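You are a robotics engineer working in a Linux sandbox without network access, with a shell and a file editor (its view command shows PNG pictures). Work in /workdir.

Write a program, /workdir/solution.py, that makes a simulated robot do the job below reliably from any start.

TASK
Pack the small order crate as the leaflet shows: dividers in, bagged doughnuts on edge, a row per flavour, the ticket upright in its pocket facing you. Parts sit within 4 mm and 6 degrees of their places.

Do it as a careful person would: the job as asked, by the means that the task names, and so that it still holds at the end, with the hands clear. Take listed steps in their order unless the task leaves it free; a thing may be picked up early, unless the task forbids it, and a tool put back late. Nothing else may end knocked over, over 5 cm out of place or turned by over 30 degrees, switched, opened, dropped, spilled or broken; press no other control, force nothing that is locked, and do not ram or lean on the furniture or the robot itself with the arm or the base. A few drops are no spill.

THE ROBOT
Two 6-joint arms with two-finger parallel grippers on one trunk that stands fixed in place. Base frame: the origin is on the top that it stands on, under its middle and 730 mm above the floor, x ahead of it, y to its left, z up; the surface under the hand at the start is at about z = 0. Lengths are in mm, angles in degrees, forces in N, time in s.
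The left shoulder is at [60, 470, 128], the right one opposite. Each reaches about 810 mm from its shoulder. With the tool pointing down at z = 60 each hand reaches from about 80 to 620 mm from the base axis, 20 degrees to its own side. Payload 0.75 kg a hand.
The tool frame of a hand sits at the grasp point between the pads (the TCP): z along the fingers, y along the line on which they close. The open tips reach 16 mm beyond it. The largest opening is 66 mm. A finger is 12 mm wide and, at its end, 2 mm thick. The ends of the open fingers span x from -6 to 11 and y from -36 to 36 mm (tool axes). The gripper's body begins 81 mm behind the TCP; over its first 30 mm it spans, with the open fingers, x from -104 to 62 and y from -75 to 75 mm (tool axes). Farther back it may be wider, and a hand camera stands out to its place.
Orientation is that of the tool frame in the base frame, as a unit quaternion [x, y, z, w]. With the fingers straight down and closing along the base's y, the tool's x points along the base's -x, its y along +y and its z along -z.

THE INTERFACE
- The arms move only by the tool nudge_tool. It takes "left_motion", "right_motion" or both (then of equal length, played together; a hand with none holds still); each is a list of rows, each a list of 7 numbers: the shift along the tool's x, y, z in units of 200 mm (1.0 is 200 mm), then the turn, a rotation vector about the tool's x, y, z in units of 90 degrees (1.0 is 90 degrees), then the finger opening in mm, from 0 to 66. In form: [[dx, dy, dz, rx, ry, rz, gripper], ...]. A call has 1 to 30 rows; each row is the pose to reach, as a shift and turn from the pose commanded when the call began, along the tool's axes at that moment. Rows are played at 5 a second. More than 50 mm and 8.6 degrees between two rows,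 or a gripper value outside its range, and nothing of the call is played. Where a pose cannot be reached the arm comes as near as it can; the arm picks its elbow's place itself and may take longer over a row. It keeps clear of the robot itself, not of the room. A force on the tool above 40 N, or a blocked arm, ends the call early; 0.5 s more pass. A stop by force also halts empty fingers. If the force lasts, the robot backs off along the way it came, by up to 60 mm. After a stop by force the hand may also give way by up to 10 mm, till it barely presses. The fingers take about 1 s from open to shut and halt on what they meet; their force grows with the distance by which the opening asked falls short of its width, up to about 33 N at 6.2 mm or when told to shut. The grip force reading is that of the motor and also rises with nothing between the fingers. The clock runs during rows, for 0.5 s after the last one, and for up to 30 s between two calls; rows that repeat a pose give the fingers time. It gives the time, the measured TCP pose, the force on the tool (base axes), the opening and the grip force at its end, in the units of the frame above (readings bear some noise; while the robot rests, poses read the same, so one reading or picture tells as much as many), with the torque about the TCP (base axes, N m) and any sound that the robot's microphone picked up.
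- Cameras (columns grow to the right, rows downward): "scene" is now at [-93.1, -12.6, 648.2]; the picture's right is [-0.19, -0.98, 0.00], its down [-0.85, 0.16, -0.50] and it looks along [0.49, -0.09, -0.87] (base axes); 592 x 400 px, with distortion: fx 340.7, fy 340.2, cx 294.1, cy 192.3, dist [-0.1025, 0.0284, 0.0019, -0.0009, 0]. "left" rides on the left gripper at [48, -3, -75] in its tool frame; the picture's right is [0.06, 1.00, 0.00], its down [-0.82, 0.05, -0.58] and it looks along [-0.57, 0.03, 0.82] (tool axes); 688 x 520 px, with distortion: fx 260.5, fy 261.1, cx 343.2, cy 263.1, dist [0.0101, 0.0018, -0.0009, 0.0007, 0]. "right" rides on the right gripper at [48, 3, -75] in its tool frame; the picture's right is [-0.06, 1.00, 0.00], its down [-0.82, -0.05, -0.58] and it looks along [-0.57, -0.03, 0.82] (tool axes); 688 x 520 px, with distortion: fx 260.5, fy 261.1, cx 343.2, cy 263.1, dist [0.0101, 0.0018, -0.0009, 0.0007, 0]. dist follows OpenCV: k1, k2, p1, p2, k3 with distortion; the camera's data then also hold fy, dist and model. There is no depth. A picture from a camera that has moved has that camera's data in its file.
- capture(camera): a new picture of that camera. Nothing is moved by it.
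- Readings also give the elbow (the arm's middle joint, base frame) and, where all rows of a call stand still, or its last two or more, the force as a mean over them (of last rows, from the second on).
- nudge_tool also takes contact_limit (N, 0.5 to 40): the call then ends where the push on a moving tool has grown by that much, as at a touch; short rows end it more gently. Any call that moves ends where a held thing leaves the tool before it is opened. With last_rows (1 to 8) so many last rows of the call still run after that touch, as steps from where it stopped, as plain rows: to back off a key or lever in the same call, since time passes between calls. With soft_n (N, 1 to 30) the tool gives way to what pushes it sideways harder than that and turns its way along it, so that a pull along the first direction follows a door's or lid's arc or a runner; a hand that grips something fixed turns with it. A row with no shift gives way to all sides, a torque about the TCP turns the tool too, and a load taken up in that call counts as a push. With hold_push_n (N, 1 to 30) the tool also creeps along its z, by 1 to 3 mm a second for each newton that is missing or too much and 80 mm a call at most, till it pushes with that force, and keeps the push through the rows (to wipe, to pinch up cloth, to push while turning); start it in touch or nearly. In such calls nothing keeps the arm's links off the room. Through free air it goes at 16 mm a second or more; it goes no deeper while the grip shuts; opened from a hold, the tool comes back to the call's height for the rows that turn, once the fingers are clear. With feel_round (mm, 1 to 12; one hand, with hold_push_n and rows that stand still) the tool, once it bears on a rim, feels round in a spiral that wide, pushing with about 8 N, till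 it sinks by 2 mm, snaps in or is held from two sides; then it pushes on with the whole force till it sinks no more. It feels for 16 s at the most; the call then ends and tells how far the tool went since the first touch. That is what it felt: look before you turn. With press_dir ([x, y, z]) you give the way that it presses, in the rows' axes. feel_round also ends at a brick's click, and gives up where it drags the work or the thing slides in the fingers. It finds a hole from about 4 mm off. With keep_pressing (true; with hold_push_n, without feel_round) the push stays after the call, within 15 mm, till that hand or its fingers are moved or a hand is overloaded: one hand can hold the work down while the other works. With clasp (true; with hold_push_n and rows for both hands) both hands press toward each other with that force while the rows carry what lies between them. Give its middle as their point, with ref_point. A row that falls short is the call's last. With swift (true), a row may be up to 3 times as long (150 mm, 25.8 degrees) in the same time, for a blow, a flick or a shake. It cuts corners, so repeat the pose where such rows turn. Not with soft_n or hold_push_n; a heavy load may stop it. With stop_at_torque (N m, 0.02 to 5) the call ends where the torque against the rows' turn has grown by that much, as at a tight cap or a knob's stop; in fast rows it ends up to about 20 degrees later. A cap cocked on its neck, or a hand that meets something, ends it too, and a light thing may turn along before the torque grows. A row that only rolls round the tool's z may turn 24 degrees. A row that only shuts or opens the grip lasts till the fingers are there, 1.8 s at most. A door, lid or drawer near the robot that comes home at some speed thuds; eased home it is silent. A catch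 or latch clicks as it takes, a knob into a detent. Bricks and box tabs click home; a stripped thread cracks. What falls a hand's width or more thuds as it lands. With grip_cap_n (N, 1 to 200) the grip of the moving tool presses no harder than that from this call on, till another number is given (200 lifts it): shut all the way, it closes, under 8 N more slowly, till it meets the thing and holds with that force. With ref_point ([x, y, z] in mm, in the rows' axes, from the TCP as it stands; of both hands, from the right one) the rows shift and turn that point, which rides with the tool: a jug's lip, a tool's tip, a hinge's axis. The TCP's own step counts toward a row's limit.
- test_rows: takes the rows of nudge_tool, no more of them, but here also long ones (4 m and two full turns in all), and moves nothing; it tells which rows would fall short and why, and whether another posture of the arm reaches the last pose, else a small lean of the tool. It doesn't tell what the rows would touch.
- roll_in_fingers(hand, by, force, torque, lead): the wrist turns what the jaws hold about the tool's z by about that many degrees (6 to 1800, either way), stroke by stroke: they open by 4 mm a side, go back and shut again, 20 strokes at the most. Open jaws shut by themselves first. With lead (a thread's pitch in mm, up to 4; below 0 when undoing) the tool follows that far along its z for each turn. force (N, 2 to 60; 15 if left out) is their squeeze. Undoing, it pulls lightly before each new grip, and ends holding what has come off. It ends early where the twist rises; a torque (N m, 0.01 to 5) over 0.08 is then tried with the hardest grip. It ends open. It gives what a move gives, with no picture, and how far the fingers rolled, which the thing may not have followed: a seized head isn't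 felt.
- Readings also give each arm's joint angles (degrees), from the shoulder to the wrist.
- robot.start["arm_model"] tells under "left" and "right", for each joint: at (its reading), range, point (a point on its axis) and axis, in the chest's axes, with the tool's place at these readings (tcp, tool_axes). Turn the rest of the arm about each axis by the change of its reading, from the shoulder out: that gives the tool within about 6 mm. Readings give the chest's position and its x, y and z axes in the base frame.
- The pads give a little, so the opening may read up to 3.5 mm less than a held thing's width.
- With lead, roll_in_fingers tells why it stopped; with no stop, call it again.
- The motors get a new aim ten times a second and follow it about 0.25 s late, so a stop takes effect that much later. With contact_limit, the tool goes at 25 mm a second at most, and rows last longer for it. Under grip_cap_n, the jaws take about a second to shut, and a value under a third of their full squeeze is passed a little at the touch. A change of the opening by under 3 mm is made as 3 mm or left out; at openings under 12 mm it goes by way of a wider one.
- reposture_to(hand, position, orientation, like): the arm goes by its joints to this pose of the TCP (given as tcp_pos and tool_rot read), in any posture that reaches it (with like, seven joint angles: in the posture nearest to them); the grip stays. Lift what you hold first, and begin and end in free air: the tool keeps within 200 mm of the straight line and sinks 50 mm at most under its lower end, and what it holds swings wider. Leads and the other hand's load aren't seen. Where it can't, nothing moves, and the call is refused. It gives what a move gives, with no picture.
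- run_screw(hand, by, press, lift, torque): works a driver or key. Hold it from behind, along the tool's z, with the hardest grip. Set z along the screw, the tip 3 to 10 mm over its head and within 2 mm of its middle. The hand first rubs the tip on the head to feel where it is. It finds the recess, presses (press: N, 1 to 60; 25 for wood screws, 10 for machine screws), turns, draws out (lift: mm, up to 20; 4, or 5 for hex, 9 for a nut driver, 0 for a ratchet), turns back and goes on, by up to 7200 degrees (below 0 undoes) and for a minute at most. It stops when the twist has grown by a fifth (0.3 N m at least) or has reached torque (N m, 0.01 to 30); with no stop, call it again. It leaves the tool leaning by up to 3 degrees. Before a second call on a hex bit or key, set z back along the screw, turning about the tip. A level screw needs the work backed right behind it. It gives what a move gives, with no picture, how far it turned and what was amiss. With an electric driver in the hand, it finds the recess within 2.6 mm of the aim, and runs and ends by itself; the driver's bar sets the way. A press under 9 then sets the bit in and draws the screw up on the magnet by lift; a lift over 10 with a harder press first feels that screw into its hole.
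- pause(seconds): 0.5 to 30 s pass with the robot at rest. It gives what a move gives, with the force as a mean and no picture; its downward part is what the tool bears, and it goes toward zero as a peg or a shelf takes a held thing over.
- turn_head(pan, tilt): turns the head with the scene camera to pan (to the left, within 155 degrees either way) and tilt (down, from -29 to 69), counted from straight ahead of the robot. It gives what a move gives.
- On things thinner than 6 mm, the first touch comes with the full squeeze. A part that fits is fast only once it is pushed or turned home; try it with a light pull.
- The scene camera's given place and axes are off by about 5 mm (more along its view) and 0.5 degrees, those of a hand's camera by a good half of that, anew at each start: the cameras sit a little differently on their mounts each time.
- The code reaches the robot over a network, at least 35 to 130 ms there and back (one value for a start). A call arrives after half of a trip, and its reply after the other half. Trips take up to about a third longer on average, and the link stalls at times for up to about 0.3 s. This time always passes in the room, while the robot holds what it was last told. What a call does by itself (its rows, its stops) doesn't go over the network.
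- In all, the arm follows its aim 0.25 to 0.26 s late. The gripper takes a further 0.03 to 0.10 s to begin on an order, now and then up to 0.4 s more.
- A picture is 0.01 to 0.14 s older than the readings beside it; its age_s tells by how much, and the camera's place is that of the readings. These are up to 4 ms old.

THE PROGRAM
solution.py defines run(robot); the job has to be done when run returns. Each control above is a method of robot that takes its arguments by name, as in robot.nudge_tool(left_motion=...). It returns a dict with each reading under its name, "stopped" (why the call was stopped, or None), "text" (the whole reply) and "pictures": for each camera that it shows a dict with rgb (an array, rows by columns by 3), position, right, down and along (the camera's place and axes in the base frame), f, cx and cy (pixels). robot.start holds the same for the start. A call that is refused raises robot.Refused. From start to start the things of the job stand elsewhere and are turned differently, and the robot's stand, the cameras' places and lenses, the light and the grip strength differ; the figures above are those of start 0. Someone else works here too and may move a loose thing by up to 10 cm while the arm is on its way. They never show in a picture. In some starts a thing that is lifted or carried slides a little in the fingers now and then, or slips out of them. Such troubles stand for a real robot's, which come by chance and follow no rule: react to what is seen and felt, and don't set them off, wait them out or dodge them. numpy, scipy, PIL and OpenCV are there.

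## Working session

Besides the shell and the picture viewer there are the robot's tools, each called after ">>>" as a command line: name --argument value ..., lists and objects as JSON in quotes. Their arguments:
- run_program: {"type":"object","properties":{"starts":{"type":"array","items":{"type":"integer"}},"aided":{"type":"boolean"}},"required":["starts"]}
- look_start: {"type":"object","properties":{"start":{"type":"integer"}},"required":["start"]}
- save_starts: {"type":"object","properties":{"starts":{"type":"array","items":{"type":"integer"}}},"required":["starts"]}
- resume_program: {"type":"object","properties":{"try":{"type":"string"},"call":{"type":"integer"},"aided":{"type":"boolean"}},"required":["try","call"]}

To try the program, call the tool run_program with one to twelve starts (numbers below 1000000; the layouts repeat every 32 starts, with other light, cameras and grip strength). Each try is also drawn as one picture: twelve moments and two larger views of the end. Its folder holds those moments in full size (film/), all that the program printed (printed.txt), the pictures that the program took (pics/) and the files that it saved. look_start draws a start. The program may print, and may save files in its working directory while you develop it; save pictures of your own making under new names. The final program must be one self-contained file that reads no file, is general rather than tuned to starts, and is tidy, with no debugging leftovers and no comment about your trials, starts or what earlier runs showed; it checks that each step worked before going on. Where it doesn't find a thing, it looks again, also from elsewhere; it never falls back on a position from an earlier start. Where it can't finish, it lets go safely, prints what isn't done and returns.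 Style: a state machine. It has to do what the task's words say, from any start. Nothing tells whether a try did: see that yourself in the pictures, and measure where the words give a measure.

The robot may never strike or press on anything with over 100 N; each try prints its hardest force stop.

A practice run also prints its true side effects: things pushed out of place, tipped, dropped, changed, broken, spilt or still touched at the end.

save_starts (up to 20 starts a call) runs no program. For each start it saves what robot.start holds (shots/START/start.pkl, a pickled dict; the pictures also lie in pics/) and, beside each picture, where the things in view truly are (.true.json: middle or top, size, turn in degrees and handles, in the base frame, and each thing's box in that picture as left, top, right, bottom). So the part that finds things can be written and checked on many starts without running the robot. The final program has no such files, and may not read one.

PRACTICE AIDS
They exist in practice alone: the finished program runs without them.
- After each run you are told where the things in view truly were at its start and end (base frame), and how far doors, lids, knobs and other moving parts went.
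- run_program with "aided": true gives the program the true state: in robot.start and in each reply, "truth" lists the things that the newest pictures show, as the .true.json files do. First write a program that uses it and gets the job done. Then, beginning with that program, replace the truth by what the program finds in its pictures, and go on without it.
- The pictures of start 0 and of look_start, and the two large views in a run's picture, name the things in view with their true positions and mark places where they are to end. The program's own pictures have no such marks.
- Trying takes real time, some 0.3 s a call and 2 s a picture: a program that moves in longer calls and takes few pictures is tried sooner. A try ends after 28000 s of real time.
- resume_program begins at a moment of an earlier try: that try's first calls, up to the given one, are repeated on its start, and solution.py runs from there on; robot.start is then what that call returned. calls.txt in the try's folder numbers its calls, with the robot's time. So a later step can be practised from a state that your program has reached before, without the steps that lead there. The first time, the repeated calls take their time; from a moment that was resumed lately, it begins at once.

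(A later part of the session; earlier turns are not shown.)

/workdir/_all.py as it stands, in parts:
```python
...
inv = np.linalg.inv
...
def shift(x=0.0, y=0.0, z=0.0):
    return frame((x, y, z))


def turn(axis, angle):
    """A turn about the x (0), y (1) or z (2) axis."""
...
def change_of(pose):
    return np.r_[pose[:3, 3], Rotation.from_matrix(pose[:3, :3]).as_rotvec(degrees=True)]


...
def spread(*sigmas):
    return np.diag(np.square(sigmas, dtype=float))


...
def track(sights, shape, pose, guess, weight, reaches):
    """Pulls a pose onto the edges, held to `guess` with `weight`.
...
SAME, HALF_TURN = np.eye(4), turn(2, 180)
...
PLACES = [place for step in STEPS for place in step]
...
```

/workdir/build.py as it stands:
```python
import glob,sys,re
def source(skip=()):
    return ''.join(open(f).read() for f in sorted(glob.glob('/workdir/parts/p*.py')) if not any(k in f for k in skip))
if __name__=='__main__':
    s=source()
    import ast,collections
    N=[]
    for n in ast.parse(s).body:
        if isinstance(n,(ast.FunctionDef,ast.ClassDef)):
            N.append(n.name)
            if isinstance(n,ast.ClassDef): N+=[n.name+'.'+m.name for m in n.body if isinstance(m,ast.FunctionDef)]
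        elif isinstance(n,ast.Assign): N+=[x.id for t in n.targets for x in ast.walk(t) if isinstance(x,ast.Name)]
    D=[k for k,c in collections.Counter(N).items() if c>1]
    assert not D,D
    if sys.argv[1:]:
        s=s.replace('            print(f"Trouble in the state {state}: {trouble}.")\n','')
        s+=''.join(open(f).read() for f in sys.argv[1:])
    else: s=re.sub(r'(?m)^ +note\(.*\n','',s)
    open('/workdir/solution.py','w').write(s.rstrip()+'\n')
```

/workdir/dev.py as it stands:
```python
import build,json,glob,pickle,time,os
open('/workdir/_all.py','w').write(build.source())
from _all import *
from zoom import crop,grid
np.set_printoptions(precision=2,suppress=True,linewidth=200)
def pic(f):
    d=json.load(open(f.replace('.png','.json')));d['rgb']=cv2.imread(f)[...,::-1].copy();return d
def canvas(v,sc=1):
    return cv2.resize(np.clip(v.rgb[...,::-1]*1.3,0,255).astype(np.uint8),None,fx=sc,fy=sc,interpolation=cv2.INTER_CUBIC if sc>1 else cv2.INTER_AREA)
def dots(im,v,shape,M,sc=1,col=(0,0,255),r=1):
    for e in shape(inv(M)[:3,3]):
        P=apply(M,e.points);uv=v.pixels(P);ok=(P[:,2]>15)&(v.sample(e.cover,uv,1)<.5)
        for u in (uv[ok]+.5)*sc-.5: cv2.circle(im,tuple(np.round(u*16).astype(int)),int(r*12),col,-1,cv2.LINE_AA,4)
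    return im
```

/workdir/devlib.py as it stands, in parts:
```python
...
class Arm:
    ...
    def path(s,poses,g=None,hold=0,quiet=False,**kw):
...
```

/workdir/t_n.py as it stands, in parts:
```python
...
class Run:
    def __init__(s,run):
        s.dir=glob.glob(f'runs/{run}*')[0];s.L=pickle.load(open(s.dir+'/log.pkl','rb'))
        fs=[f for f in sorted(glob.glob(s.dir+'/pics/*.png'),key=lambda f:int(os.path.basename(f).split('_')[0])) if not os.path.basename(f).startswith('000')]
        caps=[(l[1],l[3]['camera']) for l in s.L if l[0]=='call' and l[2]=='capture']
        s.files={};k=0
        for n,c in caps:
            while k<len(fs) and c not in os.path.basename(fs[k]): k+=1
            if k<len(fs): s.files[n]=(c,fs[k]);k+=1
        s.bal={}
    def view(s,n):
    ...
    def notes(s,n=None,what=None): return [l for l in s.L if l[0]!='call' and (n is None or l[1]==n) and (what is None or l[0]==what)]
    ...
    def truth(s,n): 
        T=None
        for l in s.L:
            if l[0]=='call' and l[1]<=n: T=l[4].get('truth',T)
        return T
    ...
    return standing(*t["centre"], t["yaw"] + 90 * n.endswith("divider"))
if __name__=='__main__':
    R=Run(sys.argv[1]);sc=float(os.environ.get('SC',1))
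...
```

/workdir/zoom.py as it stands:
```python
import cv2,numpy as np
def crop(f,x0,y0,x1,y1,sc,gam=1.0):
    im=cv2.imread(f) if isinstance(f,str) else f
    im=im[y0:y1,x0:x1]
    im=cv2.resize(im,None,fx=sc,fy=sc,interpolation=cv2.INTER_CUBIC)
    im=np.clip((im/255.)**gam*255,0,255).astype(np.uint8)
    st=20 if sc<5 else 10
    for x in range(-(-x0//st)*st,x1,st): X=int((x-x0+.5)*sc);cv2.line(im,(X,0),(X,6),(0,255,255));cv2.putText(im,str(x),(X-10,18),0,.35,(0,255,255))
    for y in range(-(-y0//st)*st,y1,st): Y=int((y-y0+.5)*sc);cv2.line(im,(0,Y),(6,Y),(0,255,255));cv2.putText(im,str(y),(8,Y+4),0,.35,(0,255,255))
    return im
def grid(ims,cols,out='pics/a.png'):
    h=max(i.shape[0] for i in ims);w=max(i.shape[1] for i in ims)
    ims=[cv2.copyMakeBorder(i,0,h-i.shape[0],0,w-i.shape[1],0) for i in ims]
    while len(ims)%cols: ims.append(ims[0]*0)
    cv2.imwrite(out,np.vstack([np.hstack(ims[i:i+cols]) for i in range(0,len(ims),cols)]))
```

View /workdir/pics/a.png

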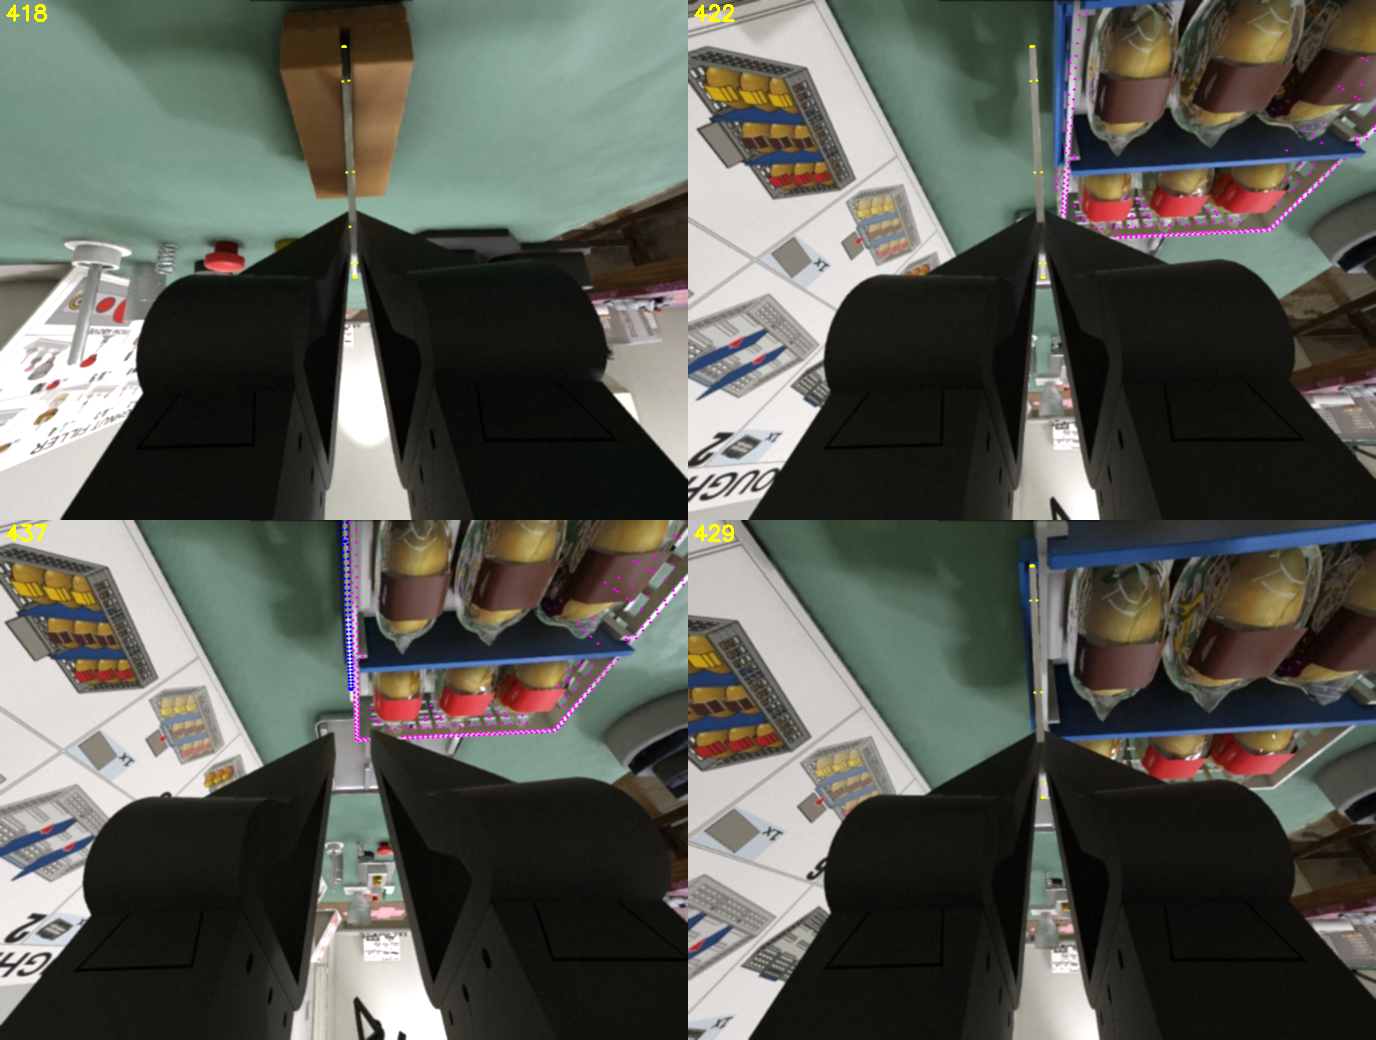

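```bash
cd /workdir && export OMP_NUM_THREADS=1 OPENBLAS_NUM_THREADS=1 && cat t_log.py; cat > t_z.py <<'E'
from t_n import *
R=Run('044_start114')
print({k:v for k,v in R.files.items() if k>405})
for l in R.L:
    if l[1]>405:
        if l[0]=='call':
            t=[x for x in l[4].get('truth',[]) if 'ticket' in x['name']]
            print(l[1],l[2],[(x['name'],np.round(x['centre'],1).tolist(),x.get('yaw'),x.get('size'),x.get('tilt')) for x in t])
ims=[]
for n in (418,422):
    v=R.view(n); im=v.rgb[0:300,310:390].astype(np.uint8)
    ims.append(cv2.resize(im,None,fx=3.3,fy=3.3,interpolation=cv2.INTER_CUBIC)[...,::-1])
cv2.imwrite('pics/a.png',np.hstack(ims))
E
python t_z.py; tail -22 runs/044_start114/notes.txt | cut -c1-200
```

```text
import sys,glob,re
for run in sys.argv[1].split(','):
  for d in sorted(glob.glob('runs/%s*'%run)):
    L=open(d+'/notes.txt').read().split('\n');print('==',d)
    on=False
    for l in L:
        if re.search('DROPPED|KNOCKED|TROUBLE',l): on=True
        if on and re.search(r'DROPPED|KNOCKED|TROUBLE|examine|scoop|stroke|plan|map|reply|carried|Error|File',l) : print(l[:230])
        if on and re.search(r'check',l): on=False; print(l[:100])
{406: ('right', 'runs/044_start114/pics/452_right.png'), 409: ('right', 'runs/044_start114/pics/455_right.png'), 412: ('right', 'runs/044_start114/pics/458_right.png'), 418: ('right', 'runs/044_start114/pics/464_right.png'), 422: ('right', 'runs/044_start114/pics/468_right.png'), 429: ('right', 'runs/044_start114/pics/476_right.png'), 437: ('right', 'runs/044_start114/pics/484_right.png'), 439: ('right', 'runs/044_start114/pics/486_right.png'), 441: ('right', 'runs/044_start114/pics/488_right.png')}
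406 capture [('order ticket', [193.0, 220.0, 39.0], -85.0, [70.0, 2.0, 62.0], 0)]
407 nudge_tool [('order ticket', [193.0, 220.0, 39.0], -85.0, [70.0, 2.0, 62.0], 0), ('ticket holder', [193.0, 220.0, 12.0], -85.0, [78.0, 40.0, 24.0], 0)]
408 nudge_tool [('order ticket', [193.0, 220.0, 39.0], -85.0, [70.0, 2.0, 62.0], 0), ('ticket holder', [193.0, 220.0, 12.0], -85.0, [78.0, 40.0, 24.0], 0)]
409 capture [('order ticket', [193.0, 220.0, 39.0], -85.0, [70.0, 2.0, 62.0], 0), ('ticket holder', [193.0, 220.0, 12.0], -85.0, [78.0, 40.0, 24.0], 0)]
410 test_rows [('order ticket', [193.0, 220.0, 39.0], -85.0, [70.0, 2.0, 62.0], 0), ('ticket holder', [193.0, 220.0, 12.0], -85.0, [78.0, 40.0, 24.0], 0)]
411 nudge_tool [('order ticket', [193.0, 220.0, 39.0], -85.0, [70.0, 2.0, 62.0], 0), ('ticket holder', [193.0, 220.0, 12.0], -85.0, [78.0, 40.0, 24.0], 0)]
412 capture [('order ticket', [193.0, 220.0, 39.0], -85.0, [70.0, 2.0, 62.0], 0), ('ticket holder', [193.0, 220.0, 12.0], -85.0, [78.0, 40.0, 24.0], 0)]
413 nudge_tool [('order ticket', [193.0, 220.0, 39.0], -85.0, [70.0, 2.0, 62.0], 0), ('ticket holder', [193.0, 220.0, 12.0], -85.0, [78.0, 40.0, 24.0], 0)]
414 nudge_tool [('order ticket', [193.0, 220.0, 39.0], -85.0, [70.0, 2.0, 62.0], 0), ('ticket holder', [193.0, 220.0, 12.0], -85.0, [78.0, 40.0, 24.0], 0)]
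415 nudge_tool [('order ticket', [193.0, 220.0, 39.0], -85.0, [70.0, 2.0, 62.0], 0), ('ticket holder', [193.0, 220.0, 12.0], -85.0, [78.0, 40.0, 24.0], 0)]
416 nudge_tool [('order ticket', [193.0, 220.0, 39.0], -85.0, [70.0, 2.0, 62.0], 0), ('ticket holder', [193.0, 220.0, 12.0], -85.0, [78.0, 40.0, 24.0], 0)]
417 nudge_tool [('order ticket', [193.0, 221.0, 41.0], -85.0, [70.0, 2.0, 62.0], 0), ('ticket holder', [193.0, 220.0, 12.0], -85.0, [78.0, 40.0, 24.0], 0)]
418 capture [('order ticket', [193.0, 221.0, 41.0], -85.0, [70.0, 2.0, 62.0], 0), ('ticket holder', [193.0, 220.0, 12.0], -85.0, [78.0, 40.0, 24.0], 0)]
419 nudge_tool [('order ticket', [194.0, 221.0, 73.0], -85.0, [70.0, 2.0, 62.0], 0), ('ticket holder', [194.0, 220.0, 12.0], -85.0, [78.0, 40.0, 24.0], 0)]
420 nudge_tool [('order ticket', [196.0, 226.0, 134.0], -85.0, [70.0, 2.0, 62.0], 10), ('ticket holder', [194.0, 220.0, 12.0], -85.0, [78.0, 40.0, 24.0], 0)]
421 nudge_tool [('order ticket', [399.0, -190.0, 142.0], -90.0, [70.0, 2.0, 62.0], 20)]
422 capture [('order ticket', [399.0, -190.0, 142.0], -90.0, [70.0, 2.0, 62.0], 20)]
423 test_rows [('order ticket', [399.0, -190.0, 142.0], -90.0, [70.0, 2.0, 62.0], 20)]
424 nudge_tool [('order ticket', [387.0, -195.0, 134.0], -91.0, [70.0, 2.0, 62.0], 20)]
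425 nudge_tool [('order ticket', [383.0, -190.0, 118.0], -91.0, [70.0, 2.0, 62.0], 19)]
426 nudge_tool [('order ticket', [386.0, -196.0, 133.0], -91.0, [70.0, 2.0, 62.0], 20)]
427 nudge_tool [('order ticket', [382.0, -191.0, 119.0], -90.0, [70.0, 2.0, 62.0], 20)]
428 nudge_tool [('order ticket', [382.0, -190.0, 100.0], -90.0, [70.0, 2.0, 62.0], 20)]
429 capture [('order ticket', [382.0, -190.0, 100.0], -90.0, [70.0, 2.0, 62.0], 20)]
430 nudge_tool [('order ticket', [382.0, -189.0, 91.0], -90.0, [70.0, 2.0, 62.0], 20)]
431 nudge_tool [('order ticket', [382.0, -188.0, 90.0], -90.0, [70.0, 2.0, 62.0], 22)]
432 nudge_tool [('order ticket', [383.0, -188.0, 90.0], -90.0, [70.0, 2.0, 62.0], 22)]
433 nudge_tool [('order ticket', [383.0, -188.0, 90.0], -90.0, [70.0, 2.0, 62.0], 22)]
434 nudge_tool [('order ticket', [383.0, -188.0, 90.0], -90.0, [70.0, 2.0, 62.0], 22)]
435 nudge_tool [('order ticket', [383.0, -188.0, 90.0], -90.0, [70.0, 2.0, 62.0], 22)]
436 nudge_tool [('order ticket', [383.0, -188.0, 90.0], -90.0, [70.0, 2.0, 62.0], 22)]
437 capture [('order ticket', [383.0, -188.0, 90.0], -90.0, [70.0, 2.0, 62.0], 22)]
438 nudge_tool [('order ticket', [383.0, -188.0, 90.0], -90.0, [70.0, 2.0, 62.0], 22)]
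439 capture [('order ticket', [383.0, -188.0, 90.0], -90.0, [70.0, 2.0, 62.0], 22)]
440 nudge_tool [('order ticket', [383.0, -188.0, 90.0], -90.0, [70.0, 2.0, 62.0], 22)]
441 capture [('order ticket', [383.0, -188.0, 90.0], -90.0, [70.0, 2.0, 62.0], 22)]
442 nudge_tool [('order ticket', [383.0, -188.0, 90.0], -90.0, [70.0, 2.0, 62.0], 22)]
[422] held 0.83 [ 0.2  0.3 -0. ] slid +0.7 [ 0.3  0.5 -0.2] true-err [ 0.5 -0.3 -8.   0.2] tilt 20
[427] hover [ 0.5 -0.4 -0.8  0.2  0.1  0. ]
[429] held 0.88 [ 0.2  0.2 -0. ] slid +0.6 [ 0.3  0.5 -0.2] true-err [ 0.6  0.2 -8.2  0.2] tilt 20
[429] feet [-11.9 -12. ]
[429] entered True [-0.3  0.1 13.1  0.   0.1  0.2] w 0.6
[432] seated True [-3.5  1.2  2.4  0.7  0.9 -0.1] w 1.0
[437] crate right 0.76 [-0.5  0.1 -0.   0.   0.  -0.1]
[437] check the ticket 0.69 score 0.69 [0.6 0.6 0.2] true-err [  2.9  -0.9 -11.   -0. ] tilt 22
[441] crate right 0.76 [-0.2 -0.4 -0.2 -0.   0.   0.2]
[441] crate right 0.75 [ 0.2  0.5 -0.1  0.   0.   0. ]
[441] check the left divider 0.52 score 0.19 [-1.1 -0.2 -0.1] true-err [-1.1 -0.2 -0.9 -0. ] tilt 0
[441] check the right divider 0.82 score 0.82 [0.8 0.2 0.1] true-err [-0.4 -0.5 -0.8 -0. ] tilt 0
[441] check the near strawberry doughnut 0.55 score 0.46 [1.1 0.4 0.2] true-err [-1.  -0.4 -0.8  1. ] tilt 0
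[441] check the middle strawberry doughnut 0.59 score 0.52 [ 0.7 -0.8 -0.3] true-err [-1.3 -0.1 -0.9  1. ] tilt 0
[441] check the far strawberry doughnut 0.60 score 0.48 [0.  0.8 0. ] true-err [ 0.  -1.4 -0.8 -0. ] tilt 0
[441] check the near chocolate doughnut 0.53 score 0.52 [ 0.3  0.  -0.6] true-err [-0.3 -1.1 -0.9  1. ] tilt 0
[441] check the middle chocolate doughnut 0.51 score 0.46 [ 0.8  0.4 -0.9] true-err [-1.3 -0.1 -0.9  1. ] tilt 0
[441] check the far chocolate doughnut 0.46 score 0.41 [-0.8  1.6  0.3] true-err [-0.2 -2.1 -0.9  1. ] tilt 0
[441] check the near pineapple doughnut 0.58 score 0.56 [0.9 0.7 0.6] true-err [-1.  -1.4 -0.8 -0. ] tilt 0
[441] check the middle pineapple doughnut 0.60 score 0.60 [ 0.5  0.8 -0.2] true-err [-0.3 -1.1 -0.9 -1. ] tilt 0
[441] check the far pineapple doughnut 0.44 score 0.40 [0.3 1.  0. ] true-err [ 0.  -0.4 -0.8  1. ] tilt 0
[441] check the ticket 0.47 score 0.47 [0.5 1.5 0.2] true-err [  2.7  -1.4 -11.2  -0. ] tilt 22
```

View /workdir/pics/a.png

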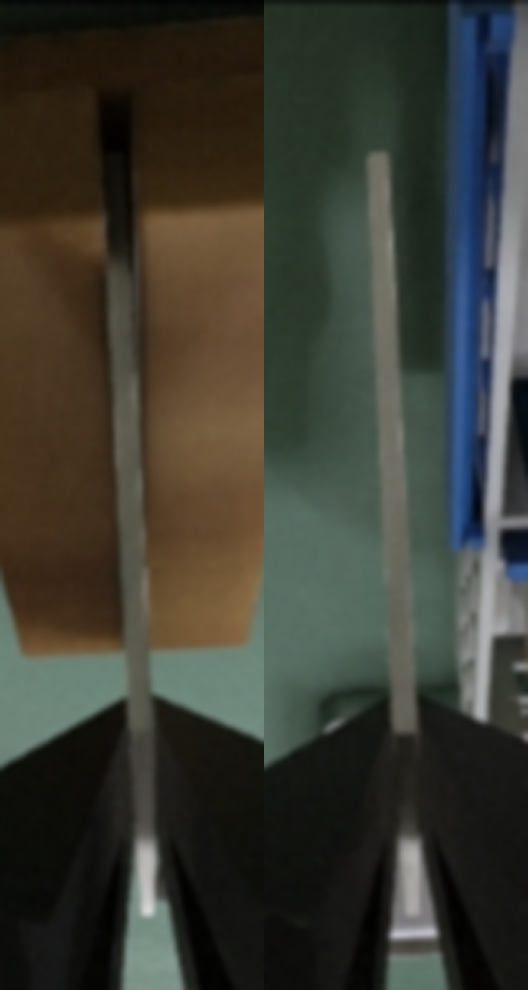

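```bash
cd /workdir && export OMP_NUM_THREADS=1 OPENBLAS_NUM_THREADS=1 && grep -n "^\[418\]" runs/044_start114/notes.txt | cut -c1-200; sed -n 290,345p parts/p8*.py; sed -n 1,75p parts/p5*.py; python t_n.py 044_start114 439 441
```

```text
198:[418] held 0.76 [-1.  -5.6 19.9] slid +15.5 [-1.  -5.6 19.9] true-err [-0.5 -2.  -2.   0.4] tilt 0

    def view_of(self, side, middle, distance, tilt, lean, roll):
        """Takes a view of a point with a hand that is, as far as it can be, tilted across its arm and leant along it.

        Close to the arm's foot the hand is turned round, to look back at the point from farther out.
        """
        way, planner = middle - SHOULDERS[side], self.planner()
        base = frame(middle) @ turn(2, np.arctan2(way[1], way[0]) / RAD)
        turns = [(0, turn(2, roll) @ shift(x=25)), *((4, turn(2, angle) @ shift(x=100)) for angle in (-150, -100, 100, 150))]
        poses = [(cost + ((leant - lean) / 30) ** 2 + 3 * (1 - share), base @ turn(0, tilt * share) @ turn(1, -leant) @ DOWN @ turned @ shift(z=-distance))
                 for cost, turned in turns for leant in range(-20, 65, 5) for share in (1, 0.5, 0)]
        self.go_to(side, min(poses, key=lambda pair: pair[0] + planner.strain_at(side, pair[1]))[1])
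        return self.look(side)

    def view_crate(self, side, tilt=0, roll=0):
        return self.view_of(side, apply(self.crate.pose, 40 * Z), 190, tilt, 0, roll)

    def nearest_first(self):
        return sorted(SIDES, key=lambda side: gap(frame(SHOULDERS[side]), self.crate.pose))

    # ------------------------------------------------------------------ the states

    def start(self):
        for arm in self.arms.values():
            arm.travel([np.r_[arm.goal[0], TUCKED, arm.goal[5]], HOME])
        return "survey"

    def survey(self):
        if self.clutter is not None:
            self.go(SIDES[0], HOME)
        self.look_around(thoroughly=self.troubles > 2)
        self.spot_crate()
        if not self.calibrated:
            self.clutter = clutter_of(self.views, self.bodies())
            return "calibrate"
        if self.grip is None:
            self.map_table()
        return "choose"

    def calibrate(self):
        """Each hand looks at its fingers and, from three sides, at the crate."""
        pocket = 0
        for side in self.nearest_first():
            sightings = 0
            for tilt, roll, opening in ((0, 0, 66), (14, 50, 41), (-14, -50, 54), (10, -25, 66), (-10, 25, 48)):
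                if sightings < 3:
                    self.arms[side].opening = opening
                    view = self.view_crate(side, tilt, roll)
                    self.see_fingers(view, self.arms[side].width)
                    self.views.append(view)
                    crate = self.see_crate(view, 0.55, 9)
                    if crate is not None:
                        sightings += 1
                        pocket += sum(sign * shown(view, "blue", crate, (0, sign * 101, 71), (30, 1.5, 1)) for sign in (1, -1))
            if sightings < 2:
                raise Trouble(f"the {side} camera does not make out the crate")
# ---------------------------------------------------------------------------- finding things on the table

CELL = 5.0
GRID = np.stack(np.meshgrid(np.arange(-200, 850, CELL), np.arange(-1000, 800, CELL), [0.0], indexing="ij"), -1)[:, :, 0]


def upright(pose, height):
    return levelled(pose, shift(z=height))


def filled(size, corners):
    return cv2.fillConvexPoly(np.zeros(size, np.uint8), cv2.convexHull(np.round(corners).astype(np.int32)), 1) > 0


def gap(a, b):
    """The distance along the table between two poses."""
    return norm(a[:2, 3] - b[:2, 3])


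def covers(body, pose, other):
    """Whether the middle of `other` lies over a box-shaped body."""
    return bool((abs(apply(inv(pose), other[:3, 3])) < body.max(0))[:2].all())


def distinct(fits, apart):
    """The fits from the best down, without those that lie near a better one."""
    kept = []
    for found in sorted(fits, key=lambda f: -f.score):
        if all(gap(found.pose, other.pose) > apart for other in kept):
            kept.append(found)
    return kept


def blobs(view, name, height, least, most=np.inf):
    """The middles of the patches of a material whose areas (mm², at that height) lie in a range."""
    _, _, stats, centres = cv2.connectedComponentsWithStats((view[name] > 0.5).astype(np.uint8))
    if len(centres) < 2:
        return []
    middles = view.ground(centres[1:], height)
    areas = stats[1:, cv2.CC_STAT_AREA] * (apply(inv(view.pose), middles)[:, 2] / view.focal[0]) ** 2
    keep = (areas > least) & (areas < most) & (middles > GRID[0, 0] - Z).all(1) & (middles[:, :2] < GRID[-1, -1, :2]).all(1)
    return list(middles[keep][np.argsort(-areas[keep])])


def rectangles(view, half_x, half_y, height, count):
    """Poses at which a rectangle of this size best covers something that lies clear on the table."""
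    taken = view.sample("not table", view.project(GRID[::2, ::2] + Z * height), 0.5)
    cells = np.stack(np.meshgrid(*[np.arange(-20, 21) * 2 * CELL] * 2, [0.0], indexing="ij"), -1)[:, :, 0]
    yaws, scores = np.arange(0, 180, 10), []
    for yaw in yaws:
        beyond = (abs(apply(turn(2, -yaw), cells)[..., :2]) - (half_x, half_y)).max(-1)
        inside, around = beyond < 0, (beyond > 8) & (beyond < 35)
        scores.append(cv2.filter2D(taken, -1, 2 * inside / inside.sum() - around / around.sum()))
    scores, poses = np.array(scores), []
    for _ in range(count):
        k, i, j = np.unravel_index(scores.argmax(), scores.shape)
        poses.append(standing(*GRID[2 * i, 2 * j], yaws[k]))
        scores[abs(wrap(yaws - yaws[k], 180)) < 35, max(i - 5, 0):i + 6, max(j - 5, 0):j + 6] = 0
    return poses


def find_crate(view):
    fits = [locate(view, crate_outline, seed, on_table(12, 5)) for seed in rectangles(view, 130, 102, 45, 8)]
    best = max(fits, key=lambda f: f.score)
    return upright(best.pose, 0) if best.score > 25 else None


def shown(view, name, pose, centre, half):
    """How much of a box-shaped spot of a thing shows as that material."""
    spots = np.array(list(product(np.linspace(-1, 1, 4), repeat=3))) * half + centre
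    return view.sample(name, view.project(apply(pose, spots))).mean()


def recognise(view, look, guess, doubt, rounds):
    """A fit of a thing of known height and tilt, scored from 0 to 1 by its edges and its colours together."""
```

View /workdir/pics/a.png

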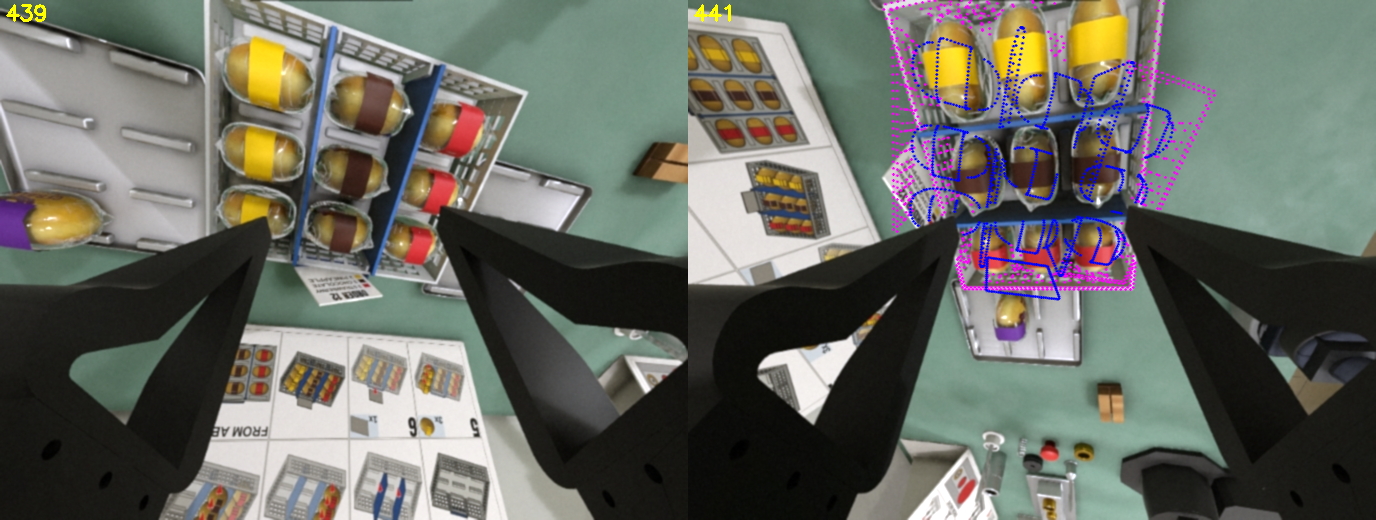

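```bash
cd /workdir && sed -n 75,211p parts/p5*.py; sed -n 1,102p parts/p1*.py | grep -n "^def \|^[A-Z]" ; cat x_dev.py | head -120
```

```text
    """A fit of a thing of known height and tilt, scored from 0 to 1 by its edges and its colours together."""
    level = carry(turn(2, -yaw_of(guess)) @ frame(axes=guess[:3, :3]))
    found = locate(view, look.shape, guess, level.T @ doubt @ level, rounds=rounds)
    return found._replace(pose=levelled(found.pose, guess), score=found.share * look.likeness(view, found.pose))


def search(view, look, seeds, doubt, least, apart):
    """The fits, best first, that score over `least`."""
    fits = [found for found in distinct([recognise(view, look, seed, doubt, 0) for seed in seeds], apart) if found.score > least / 3]
    fits += [recognise(view, look, found.pose, doubt, 2) for found in fits[:5]]
    return [found for found in distinct(fits, apart) if found.score > least]


def seeds_at(middles, height, step):
    return [standing(x, y, height, yaw) for x, y, _ in middles for yaw in range(0, 180, step)]


def tray_likeness(view, pose):
    around = sorted(shown(view, "table", pose, 115 * way, 70 * abs(way[[1, 0, 2]]) + 5 * abs(way)) for way in (X, -X, Y, -Y))
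    return (1 - shown(view, "table", pose, 10 * Z, (75, 85, 0))) * ramp(around[1], 0.05, 0.3)


def resemblance(views, flavour, poses):
    """How well doughnuts at these poses, however they lie, would explain the colours in the views."""
    shares = []
    for name, skin in (("dough", BUN_SKIN), (flavour, BAND_SKIN)):
        matches, weights = 0.4, 1.0
        for view in views:
            seen = (inv(view.pose) @ poses).swapaxes(-1, -2)
            points = skin[:, 0] @ seen[..., :3, :3] + seen[..., 3:, :3]
            pixels = view.pixels(points)
            facing = ramp((unit(points) * (skin[:, 1] @ seen[..., :3, :3])).sum(-1), -0.2, -0.6) * (1 - view.sample("robot", pixels, 1))
            matches, weights = matches + (facing * view.sample(name, pixels)).sum(-1), weights + facing.sum(-1)
        shares.append(matches / weights)
    return np.sqrt(np.prod(shares, 0))


def doughnut_likeness(flavour):
    def likeness(view, pose):
        if pose[2, 2] < 0.9:
            return resemblance([view], flavour, pose)
        shoulders = sorted(shown(view, "bun", pose, (x, 0, 18), (4, 7, 0)) for x in (-22, 22))
        return np.sqrt(shown(view, flavour, pose, 34 * Z, (7, 7, 0)) * np.dot(shoulders, (0.3, 0.7)))
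    return likeness


def divider_offsets(count):
    return DIVIDER_PITCH * (np.arange(count) - (count - 1) / 2)


def divider_likeness(count):
    return lambda view, pose: min(shown(view, "blue", pose, (0, offset, 15), (80, 0, 18)) for offset in divider_offsets(count))


def ticket_likeness(view, pose):
    return np.prod([1 - shown(view, name, pose, 24 * Z, (25, 0, 4)) for name in ("coloured", "table")])


def ticket_in_block_likeness(view, pose):
    side = np.sign(apply(inv(pose), view.pose[:3, 3])[1])
    no_divider = ramp(shown(view, "blue", pose, 10 * Z, (50, 30, 20)), 0.04, 0.01)
    return np.sqrt(ticket_likeness(view, pose) * no_divider * shown(view, "wood", pose, (0, 14 * side, -17), (34, 3, 0)))


Look = namedtuple("Look", "shape likeness")
LOOKS = {"tray": Look(tray_shape, tray_likeness),
         "divider": Look(divider_shape, divider_likeness(1)),
         "divider pair": Look(divider_pair_shape, divider_likeness(2)),
         "ticket": Look(ticket_shape, ticket_likeness),
         "ticket in block": Look(ticket_in_block_shape, ticket_in_block_likeness),
         **{flavour: Look(doughnut_shape(flavour), doughnut_likeness(flavour)) for flavour in FLAVOURS}}


def find_trays(view, crate):
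    seeds = [seed for seed in rectangles(view, 86, 95, 10, 20) if 170 < gap(seed, crate) < 450]
    return search(view, LOOKS["tray"], seeds, on_table(14, 6), 0.35, 160)


def find_doughnuts(view, flavour):
    middles = blobs(view, flavour, 68, 90, 3000)[:14] + blobs(view, flavour, 50, 300, 3000)[:8]
    return search(view, LOOKS[flavour], seeds_at(middles, 37, 30), on_table(11, 15, 2), 0.25, 35)


def mark_strays(view, known):
    """Makes a map of what looks like a bun but is none of the doughnuts at these poses."""
    view.maps["stray"] = view["bun"].copy()
    for pose in known:
        if apply(inv(view.pose), pose[:3, 3])[2] > 80:
            view.maps["stray"][filled(view.rgb.shape[:2], view.project(apply(pose, 1.15 * BUN)))] = 0


STABLE_LIES = [turn(axis, angle) for axis, angle in ((0, 0), (0, 180), (0, 90), (0, -90), (1, 90), (1, -90))]
LIES = np.array([turn(2, yaw) @ turn(axis, angle) @ turn(2, roll) for yaw in range(0, 360, 30) for axis, angle, roll in (
    (0, 0, 0), (0, 180, 0), *product((0, 1), (45, 90, 135), (0,)), (0, 90, 45), (0, 90, -45))])


def find_fallen(views, flavour, near, known):
    """The best fit of a doughnut that lies anyhow, and at any height, about a point that all the views show."""
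    aside = np.arange(-90, 91, 9)
    spots = np.array(list(product(near[0] + aside, near[1] + aside, range(20, 130, 9))))
    spots = spots[norm(spots[:, None] - np.array([pose[:3, 3] for pose in [shift(z=-99), *known]]), axis=2).min(1) > 36]
    cover = 1
    for view in views:
        mark_strays(view, known)
        view.maps["cover"] = cv2.GaussianBlur(view["stray"] + 0.5 * (view["bun"] + view[flavour]), (0, 0), 12)
        cover = cover * (0.05 + view.sample("cover", view.project(spots)))
    seeds = np.array([frame(spot) @ LIES for spot in spots[np.argsort(-cover)[:80]]]).reshape(-1, 4, 4)
    seeds = seeds[np.argsort(-resemblance(views, flavour, seeds))]
    firsts = np.sort(np.unique(seeds[:, :3, :3].round(2), axis=0, return_index=True)[1])
    sights, shape, fits = [(view, inv(view.pose)) for view in views], LOOKS[flavour].shape, []
    for seed in seeds[firsts[:40]]:
        found = track(sights, shape, seed, seed, inv(spread(10, 10, 10, 18, 18, 18)), (14, 10, 8, 5, 5, 3, 3))
        if all(norm(found.pose[:3, 3] - pose[:3, 3]) > 30 for pose in known):
            fits.append(found._replace(score=found.share * resemblance(views, flavour, found.pose)))
    return max(fits, key=lambda f: f.score, default=Fit(None, None, 0, 0))


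def settled(pose):
    """The pose of a doughnut, made level if it nearly rests on one of its flat sides."""
    lie = max(STABLE_LIES, key=lambda lie: lie[2, :3] @ pose[2, :3])
    if lie[2, :3] @ pose[2, :3] < np.cos(9 * RAD):
        return pose
    lowest = -apply(lie, DOUGHNUT)[:, 2].min()
    return levelled(pose, shift(z=max(pose[2, 3], lowest)) @ lie)


def find_dividers(view, count):
    """The fits of a group of one or two dividers that stand side by side."""
    seeds = seeds_at(blobs(view, "blue", 55, 100)[:5], 46, 15)
    return search(view, LOOKS["divider pair" if count == 2 else "divider"], seeds, on_table(22, 10), 0.15, 60)


def find_tickets(view):
    seeds = seeds_at(blobs(view, "wood", 12, 500, 9000)[:10], 39, 30)
    return search(view, LOOKS["ticket in block"], seeds, on_table(15, 15), 0.3, 50)


3:Lengths are in mm and angles in degrees. A pose is a 4x4 matrix, and a small change of
18:X, Y, Z = np.eye(3)
19:RAD = np.pi / 180
24:def frame(position=(0, 0, 0), axes=np.eye(3)):
30:def shift(x=0.0, y=0.0, z=0.0):
34:def turn(axis, angle):
44:def standing(x, y, z, yaw):
48:def yaw_of(pose):
52:def levelled(pose, like):
57:def tilt_of(direction):
62:def wrap(angle, period=360):
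66:def apply(pose, points):
70:def moved(change):
74:def change_of(pose):
78:def between(a, b):
82:def carry(pose):
90:def spread(*sigmas):
94:def ramp(value, low, high):
99:def unit(vectors):
# ---- development harness: logs against the truth when it is there
import pickle, time, traceback
np.set_printoptions(precision=1, suppress=True, linewidth=200)
LOG = []
class Spy:
    def __init__(s, robot): s._r, s.start, s.Refused, s.n, s.pics, s.truth, s.t = robot, robot.start, robot.Refused, 0, 0, robot.start.get("truth"), 0
    def __getattr__(s, name):
        def call(**kw):
            r = getattr(s._r, name)(**kw); s.n += 1
            s.truth = r.get("truth", s.truth); s.t = r.get("time_s", s.t)
            odd = {k: v for k, v in r.items() if v and k not in s.start and k not in ("truth", "pictures", "text") and "allow a turn" not in k and "mean force" not in k and "so far" not in k}
            if odd: say("  reply", name, odd)
            LOG.append(("call", s.n, name, {k: v for k, v in kw.items() if "motion" not in k}, {k: v for k, v in r.items() if k not in ("pictures", "text")}))
            return r
        return call
LINES = []
def say(*a): LINES.append(" ".join(str(x) for x in a))
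def true_pose(t):
    n = t["name"]
    if "order crate" in n: return standing(*t["centre"][:2], 0, t["yaw"]) @ shift(y=-3.5)
    return standing(*t["centre"], t["yaw"] + 90 * n.endswith("divider"))
def versus(job, name, pose):
    T = [t for t in job.robot.truth or [] if name + " doughnut" in t["name"] or t["name"].endswith(name)]
    if not T: return ""
    t = min(T, key=lambda t: norm(true_pose(t)[:3, 3] - pose[:3, 3])); P = true_pose(t)
    if abs(wrap(yaw_of(P) - yaw_of(pose))) > 90: P = P @ HALF_TURN
    return "true-err %s tilt %s" % (between(P, pose)[[0, 1, 2, 5]], t["tilt"])
def rel(job, name, pose, crate):
    T = [t for t in job.robot.truth or [] if "order crate" in t["name"]]
    return versus(job, name, true_pose(T[0]) @ (HALF_TURN if abs(wrap(T[0]["yaw"] - yaw_of(crate))) > 90 else SAME) @ inv(crate) @ pose) if T else ""
def lying(job, name, pose):
    T = [t for t in job.robot.truth or [] if name + " doughnut" in t["name"]]
    if not T: return ""
    t = min(T, key=lambda t: norm(t["centre"] - pose[:3, 3])); return "TRUE %s tilt %s yaw %s" % (np.array(t["centre"]), t["tilt"], t["yaw"])
def note(job, what, view, value, guess=None, *more):
    tag = "[%d] %s" % (job.robot.n, what)
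    if view is not None: LOG.append((what, job.robot.n, view.camera, view.pose, view.doubt, value and tuple(value), guess, more[0].kind.name if what == "check" else job.plan.part and job.plan.part.kind.name))
    if what == "fingers": say(tag, "%.2f" % value.share)
    elif what == "crate": say(tag, view.camera, "%.2f" % value.share, between(guess, value.pose))
    elif what == "part": say(tag, "%.2f" % value.share, "score %.2f" % value.score, between(guess, value.pose), versus(job, job.plan.part.kind.name, value.pose))
    elif what == "held": say(tag, "%.2f" % value.share, between(guess, value.pose)[[0, 2, 4]], "slid %+.1f" % (more[1].score - more[0].score), between(guess, more[1].pose)[[0, 2, 4]], rel(job, job.plan.part.kind.name, job.arm.tool @ inv(job.grip), job.crate.pose))
    elif what == "check": say(tag, more[0].name, "%.2f score %.2f" % (value.share, value.score), between(guess, value.pose)[[0, 1, 5]], rel(job, more[0].kind.name, guess, job.crate.pose))
    elif what == "plan":
        if value.side: T = value.hold.tool; say(tag, value.part.kind.name, value.part.pose[:2, 3], value.side, "lean %.0f" % np.degrees(np.arctan2(-T[2, 0], -T[2, 2])), value.hold.square, value.hold.state, "rest %d" % value.hold.rest[2, 2], "cost %.1f" % value.cost, value.place.name if value.place else value.goal[:2, 3], versus(job, value.part.kind.name, value.part.pose))
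    elif what in ("entered", "seated"): say(tag, value, change_of(inv(job.seat) @ job.arm.tool @ inv(job.grip)), "w", job.arm.width)
    elif what == "reference": pass
    elif what == "examine":
        views, flavour, near, known, f = value
        LOG.append(("examine", job.robot.n, [(v.pose, v.doubt) for v in views], flavour, near, known, tuple(f)))
        say(tag, flavour, near[:2], "score %.2f share %.2f" % (f.score, f.share), f.pose is not None and (f.pose[:3, 3], f.pose[2, :3] * 100, lying(job, flavour, f.pose)))
    elif what == "scoop": say(tag, value)
    elif what == "map": say(tag, "suspects", [s[:2] for s in job.suspects], "trays", [t[:2, 3] for t in job.trays], *("\n      %s %s %s" % (p.kind.name, p.pose[:2, 3], versus(job, p.kind.name, p.pose)) for p in job.parts))
    elif what == "carried": say(tag, versus(job, job.plan.part.kind.name, job.arm.tool @ inv(job.grip)))
    elif what == "TROUBLE":
        say(tag, value); print(tag, value[:100]); job.total = getattr(job, "total", 0) + 1
        if job.total > 24 or job.troubles > 8: raise SystemError("dev limit")
    else: say(tag, value)
def verdict(truth):
    C = [true_pose(t) for t in truth if "order crate" in t["name"]]
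    if not C: return "no crate"
    out = []
    for place in PLACES:
        T = [t for t in truth if place.kind.name + " doughnut" in t["name"] or t["name"].endswith(place.kind.name)]
        if not T: out.append("-"); continue
        t = min(T, key=lambda t: gap(true_pose(t), C[0] @ place.pose)); d = inv(C[0] @ place.pose) @ true_pose(t)
        out.append("%.1f/%.0f" % (norm(d[:3, 3]), max(abs(wrap(yaw_of(d), 360 if place.kind.name == "ticket" else 180)), t["tilt"])))
    return " ".join(out)
_run = run
def run(robot):
    t0 = time.process_time(); spy = Spy(robot)
    try: _run(spy)
    except Exception: say(traceback.format_exc()[-700:]); print(traceback.format_exc()[-(40 if "dev limit" in traceback.format_exc() else 400):])
    open("notes.txt", "w").write("\n".join(LINES) + "\n"); pickle.dump(LOG, open("log.pkl", "wb"))
    if spy.truth: print(verdict(spy.truth))
    print("cpu %.0f" % (time.process_time() - t0))
```

```bash
cd /workdir && export OMP_NUM_THREADS=1 OPENBLAS_NUM_THREADS=1 && cat dev.py | head -40; cat > t_tilt.py <<'E'
from t_n import *
import sys
def data(run):
    R=Run(run)
    ch=R.notes(what='check')
    ns=[n for n in sorted({l[1] for l in ch}) if sum(l[1]==n for l in ch)>=12]
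    if not ns: return None
    n=ns[-1]; caps=[k for k in R.files if k<=n][-2:]
    cr=[l for l in R.notes(n,'crate')]
    if len(cr)!=2: return None
    views=[R.view(k) for k in caps]
    for v,l in zip(views,cr): v.pose,v.doubt=l[3],l[4]
    crates=[v.pose@l[5][0] for v,l in zip(views,cr)]
    return R,n,views,crates
if __name__=='__main__':
  for d in sorted(glob.glob('runs/04[0-4]*')):
    if not os.path.exists(d+'/log.pkl'): continue
    D=data(os.path.basename(d))
    if D is None: continue
    R,n,views,crates=D
    place=PLACES[-1]
    sights=[(v,inv(v.pose)@c@place.pose) for v,c in zip(views,crates)]
    W=inv(spread(3,1.5,4,2,8,1.5))
    fits=[track(sights,ticket_shape,turn(1,a)@shift(z=abs(a)/2),SAME,W,(14,8,5,3,2,2)) for a in (0,-10,10,-20,20)]
    f=max(fits,key=lambda f:f.score)
    t=[x for x in (R.truth(n) or []) if x['name']=='order ticket']
    print(os.path.basename(d),np.round(change_of(f.pose),1),'%.2f %.0f'%(f.share,f.score),'| %.2f %.0f'%(fits[0].share,fits[0].score),t and (t[0]['centre'][2],t[0]['tilt']))
E
python t_tilt.py
```

```text
import build,json,glob,pickle,time,os
open('/workdir/_all.py','w').write(build.source())
from _all import *
from zoom import crop,grid
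np.set_printoptions(precision=2,suppress=True,linewidth=200)
def pic(f):
    d=json.load(open(f.replace('.png','.json')));d['rgb']=cv2.imread(f)[...,::-1].copy();return d
def canvas(v,sc=1):
    return cv2.resize(np.clip(v.rgb[...,::-1]*1.3,0,255).astype(np.uint8),None,fx=sc,fy=sc,interpolation=cv2.INTER_CUBIC if sc>1 else cv2.INTER_AREA)
def dots(im,v,shape,M,sc=1,col=(0,0,255),r=1):
    for e in shape(inv(M)[:3,3]):
        P=apply(M,e.points);uv=v.pixels(P);ok=(P[:,2]>15)&(v.sample(e.cover,uv,1)<.5)
        for u in (uv[ok]+.5)*sc-.5: cv2.circle(im,tuple(np.round(u*16).astype(int)),int(r*12),col,-1,cv2.LINE_AA,4)
    return im
040_start7 [-0.2  0.2  0.9  1.7  0.7  0.1] 0.81 101 | 0.81 100 (79.0, 0)
043_start12 [ 0.5  0.2  0.2  2.4  0.7 -0. ] 0.76 98 | 0.58 65 (79.0, 0)
043_start21 [-0.5  0.   0.9  1.7  0.4  0.2] 0.80 108 | 0.79 107 (79.0, 0)
043_start23 [0.4 0.  0.4 2.5 0.2 0.2] 0.81 100 | 0.81 100 (79.0, 0)
043_start28 [-0.2  0.4  0.7  2.9 -0.5 -0.2] 0.68 77 | 0.60 66 (79.0, 0)
044_start101 [-0.3 -0.1  0.5  1.9  0.4  0.2] 0.83 117 | 0.83 117 (79.0, 0)
044_start104 [-0.  -0.1  0.6  2.4  0.8  0.3] 0.80 111 | 0.79 111 (79.0, 0)
044_start105 [-0.4 -0.  -0.2  1.7  0.4  0.1] 0.78 106 | 0.76 104 (79.0, 0)
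044_start110 [0.3 0.4 0.2 2.  0.7 0.2] 0.79 100 | 0.78 99 (79.0, 0)
044_start114 [ -3.7   0.4   9.7  -0.7 -21.9   0.2] 0.69 77 | 0.46 40 (90.0, 22)
044_start116 [ 0.2 -0.  -0.4  2.   0.9  0.5] 0.75 93 | 0.75 93 (79.0, 0)
044_start121 [-0.6  0.7  1.4  0.3  0.5  0.1] 0.82 117 | 0.82 116 (79.0, 3)
044_start122 [-0.3 -1.2 -2.2 -3.8 -0.3 -0.2] 0.78 108 | 0.78 108 (79.0, 0)
044_start126 [-0.8  0.2  0.2  1.7  0.4 -0.1] 0.80 96 | 0.80 96 (79.0, 0)
044_start96 [ 0.   0.   0.6  1.8  0.3 -0.1] 0.77 98 | 0.77 98 (79.0, 0)
044_start99 [ 0.1  0.   0.4  2.2  0.6 -0.1] 0.78 98 | 0.78 98 (79.0, 0)
```

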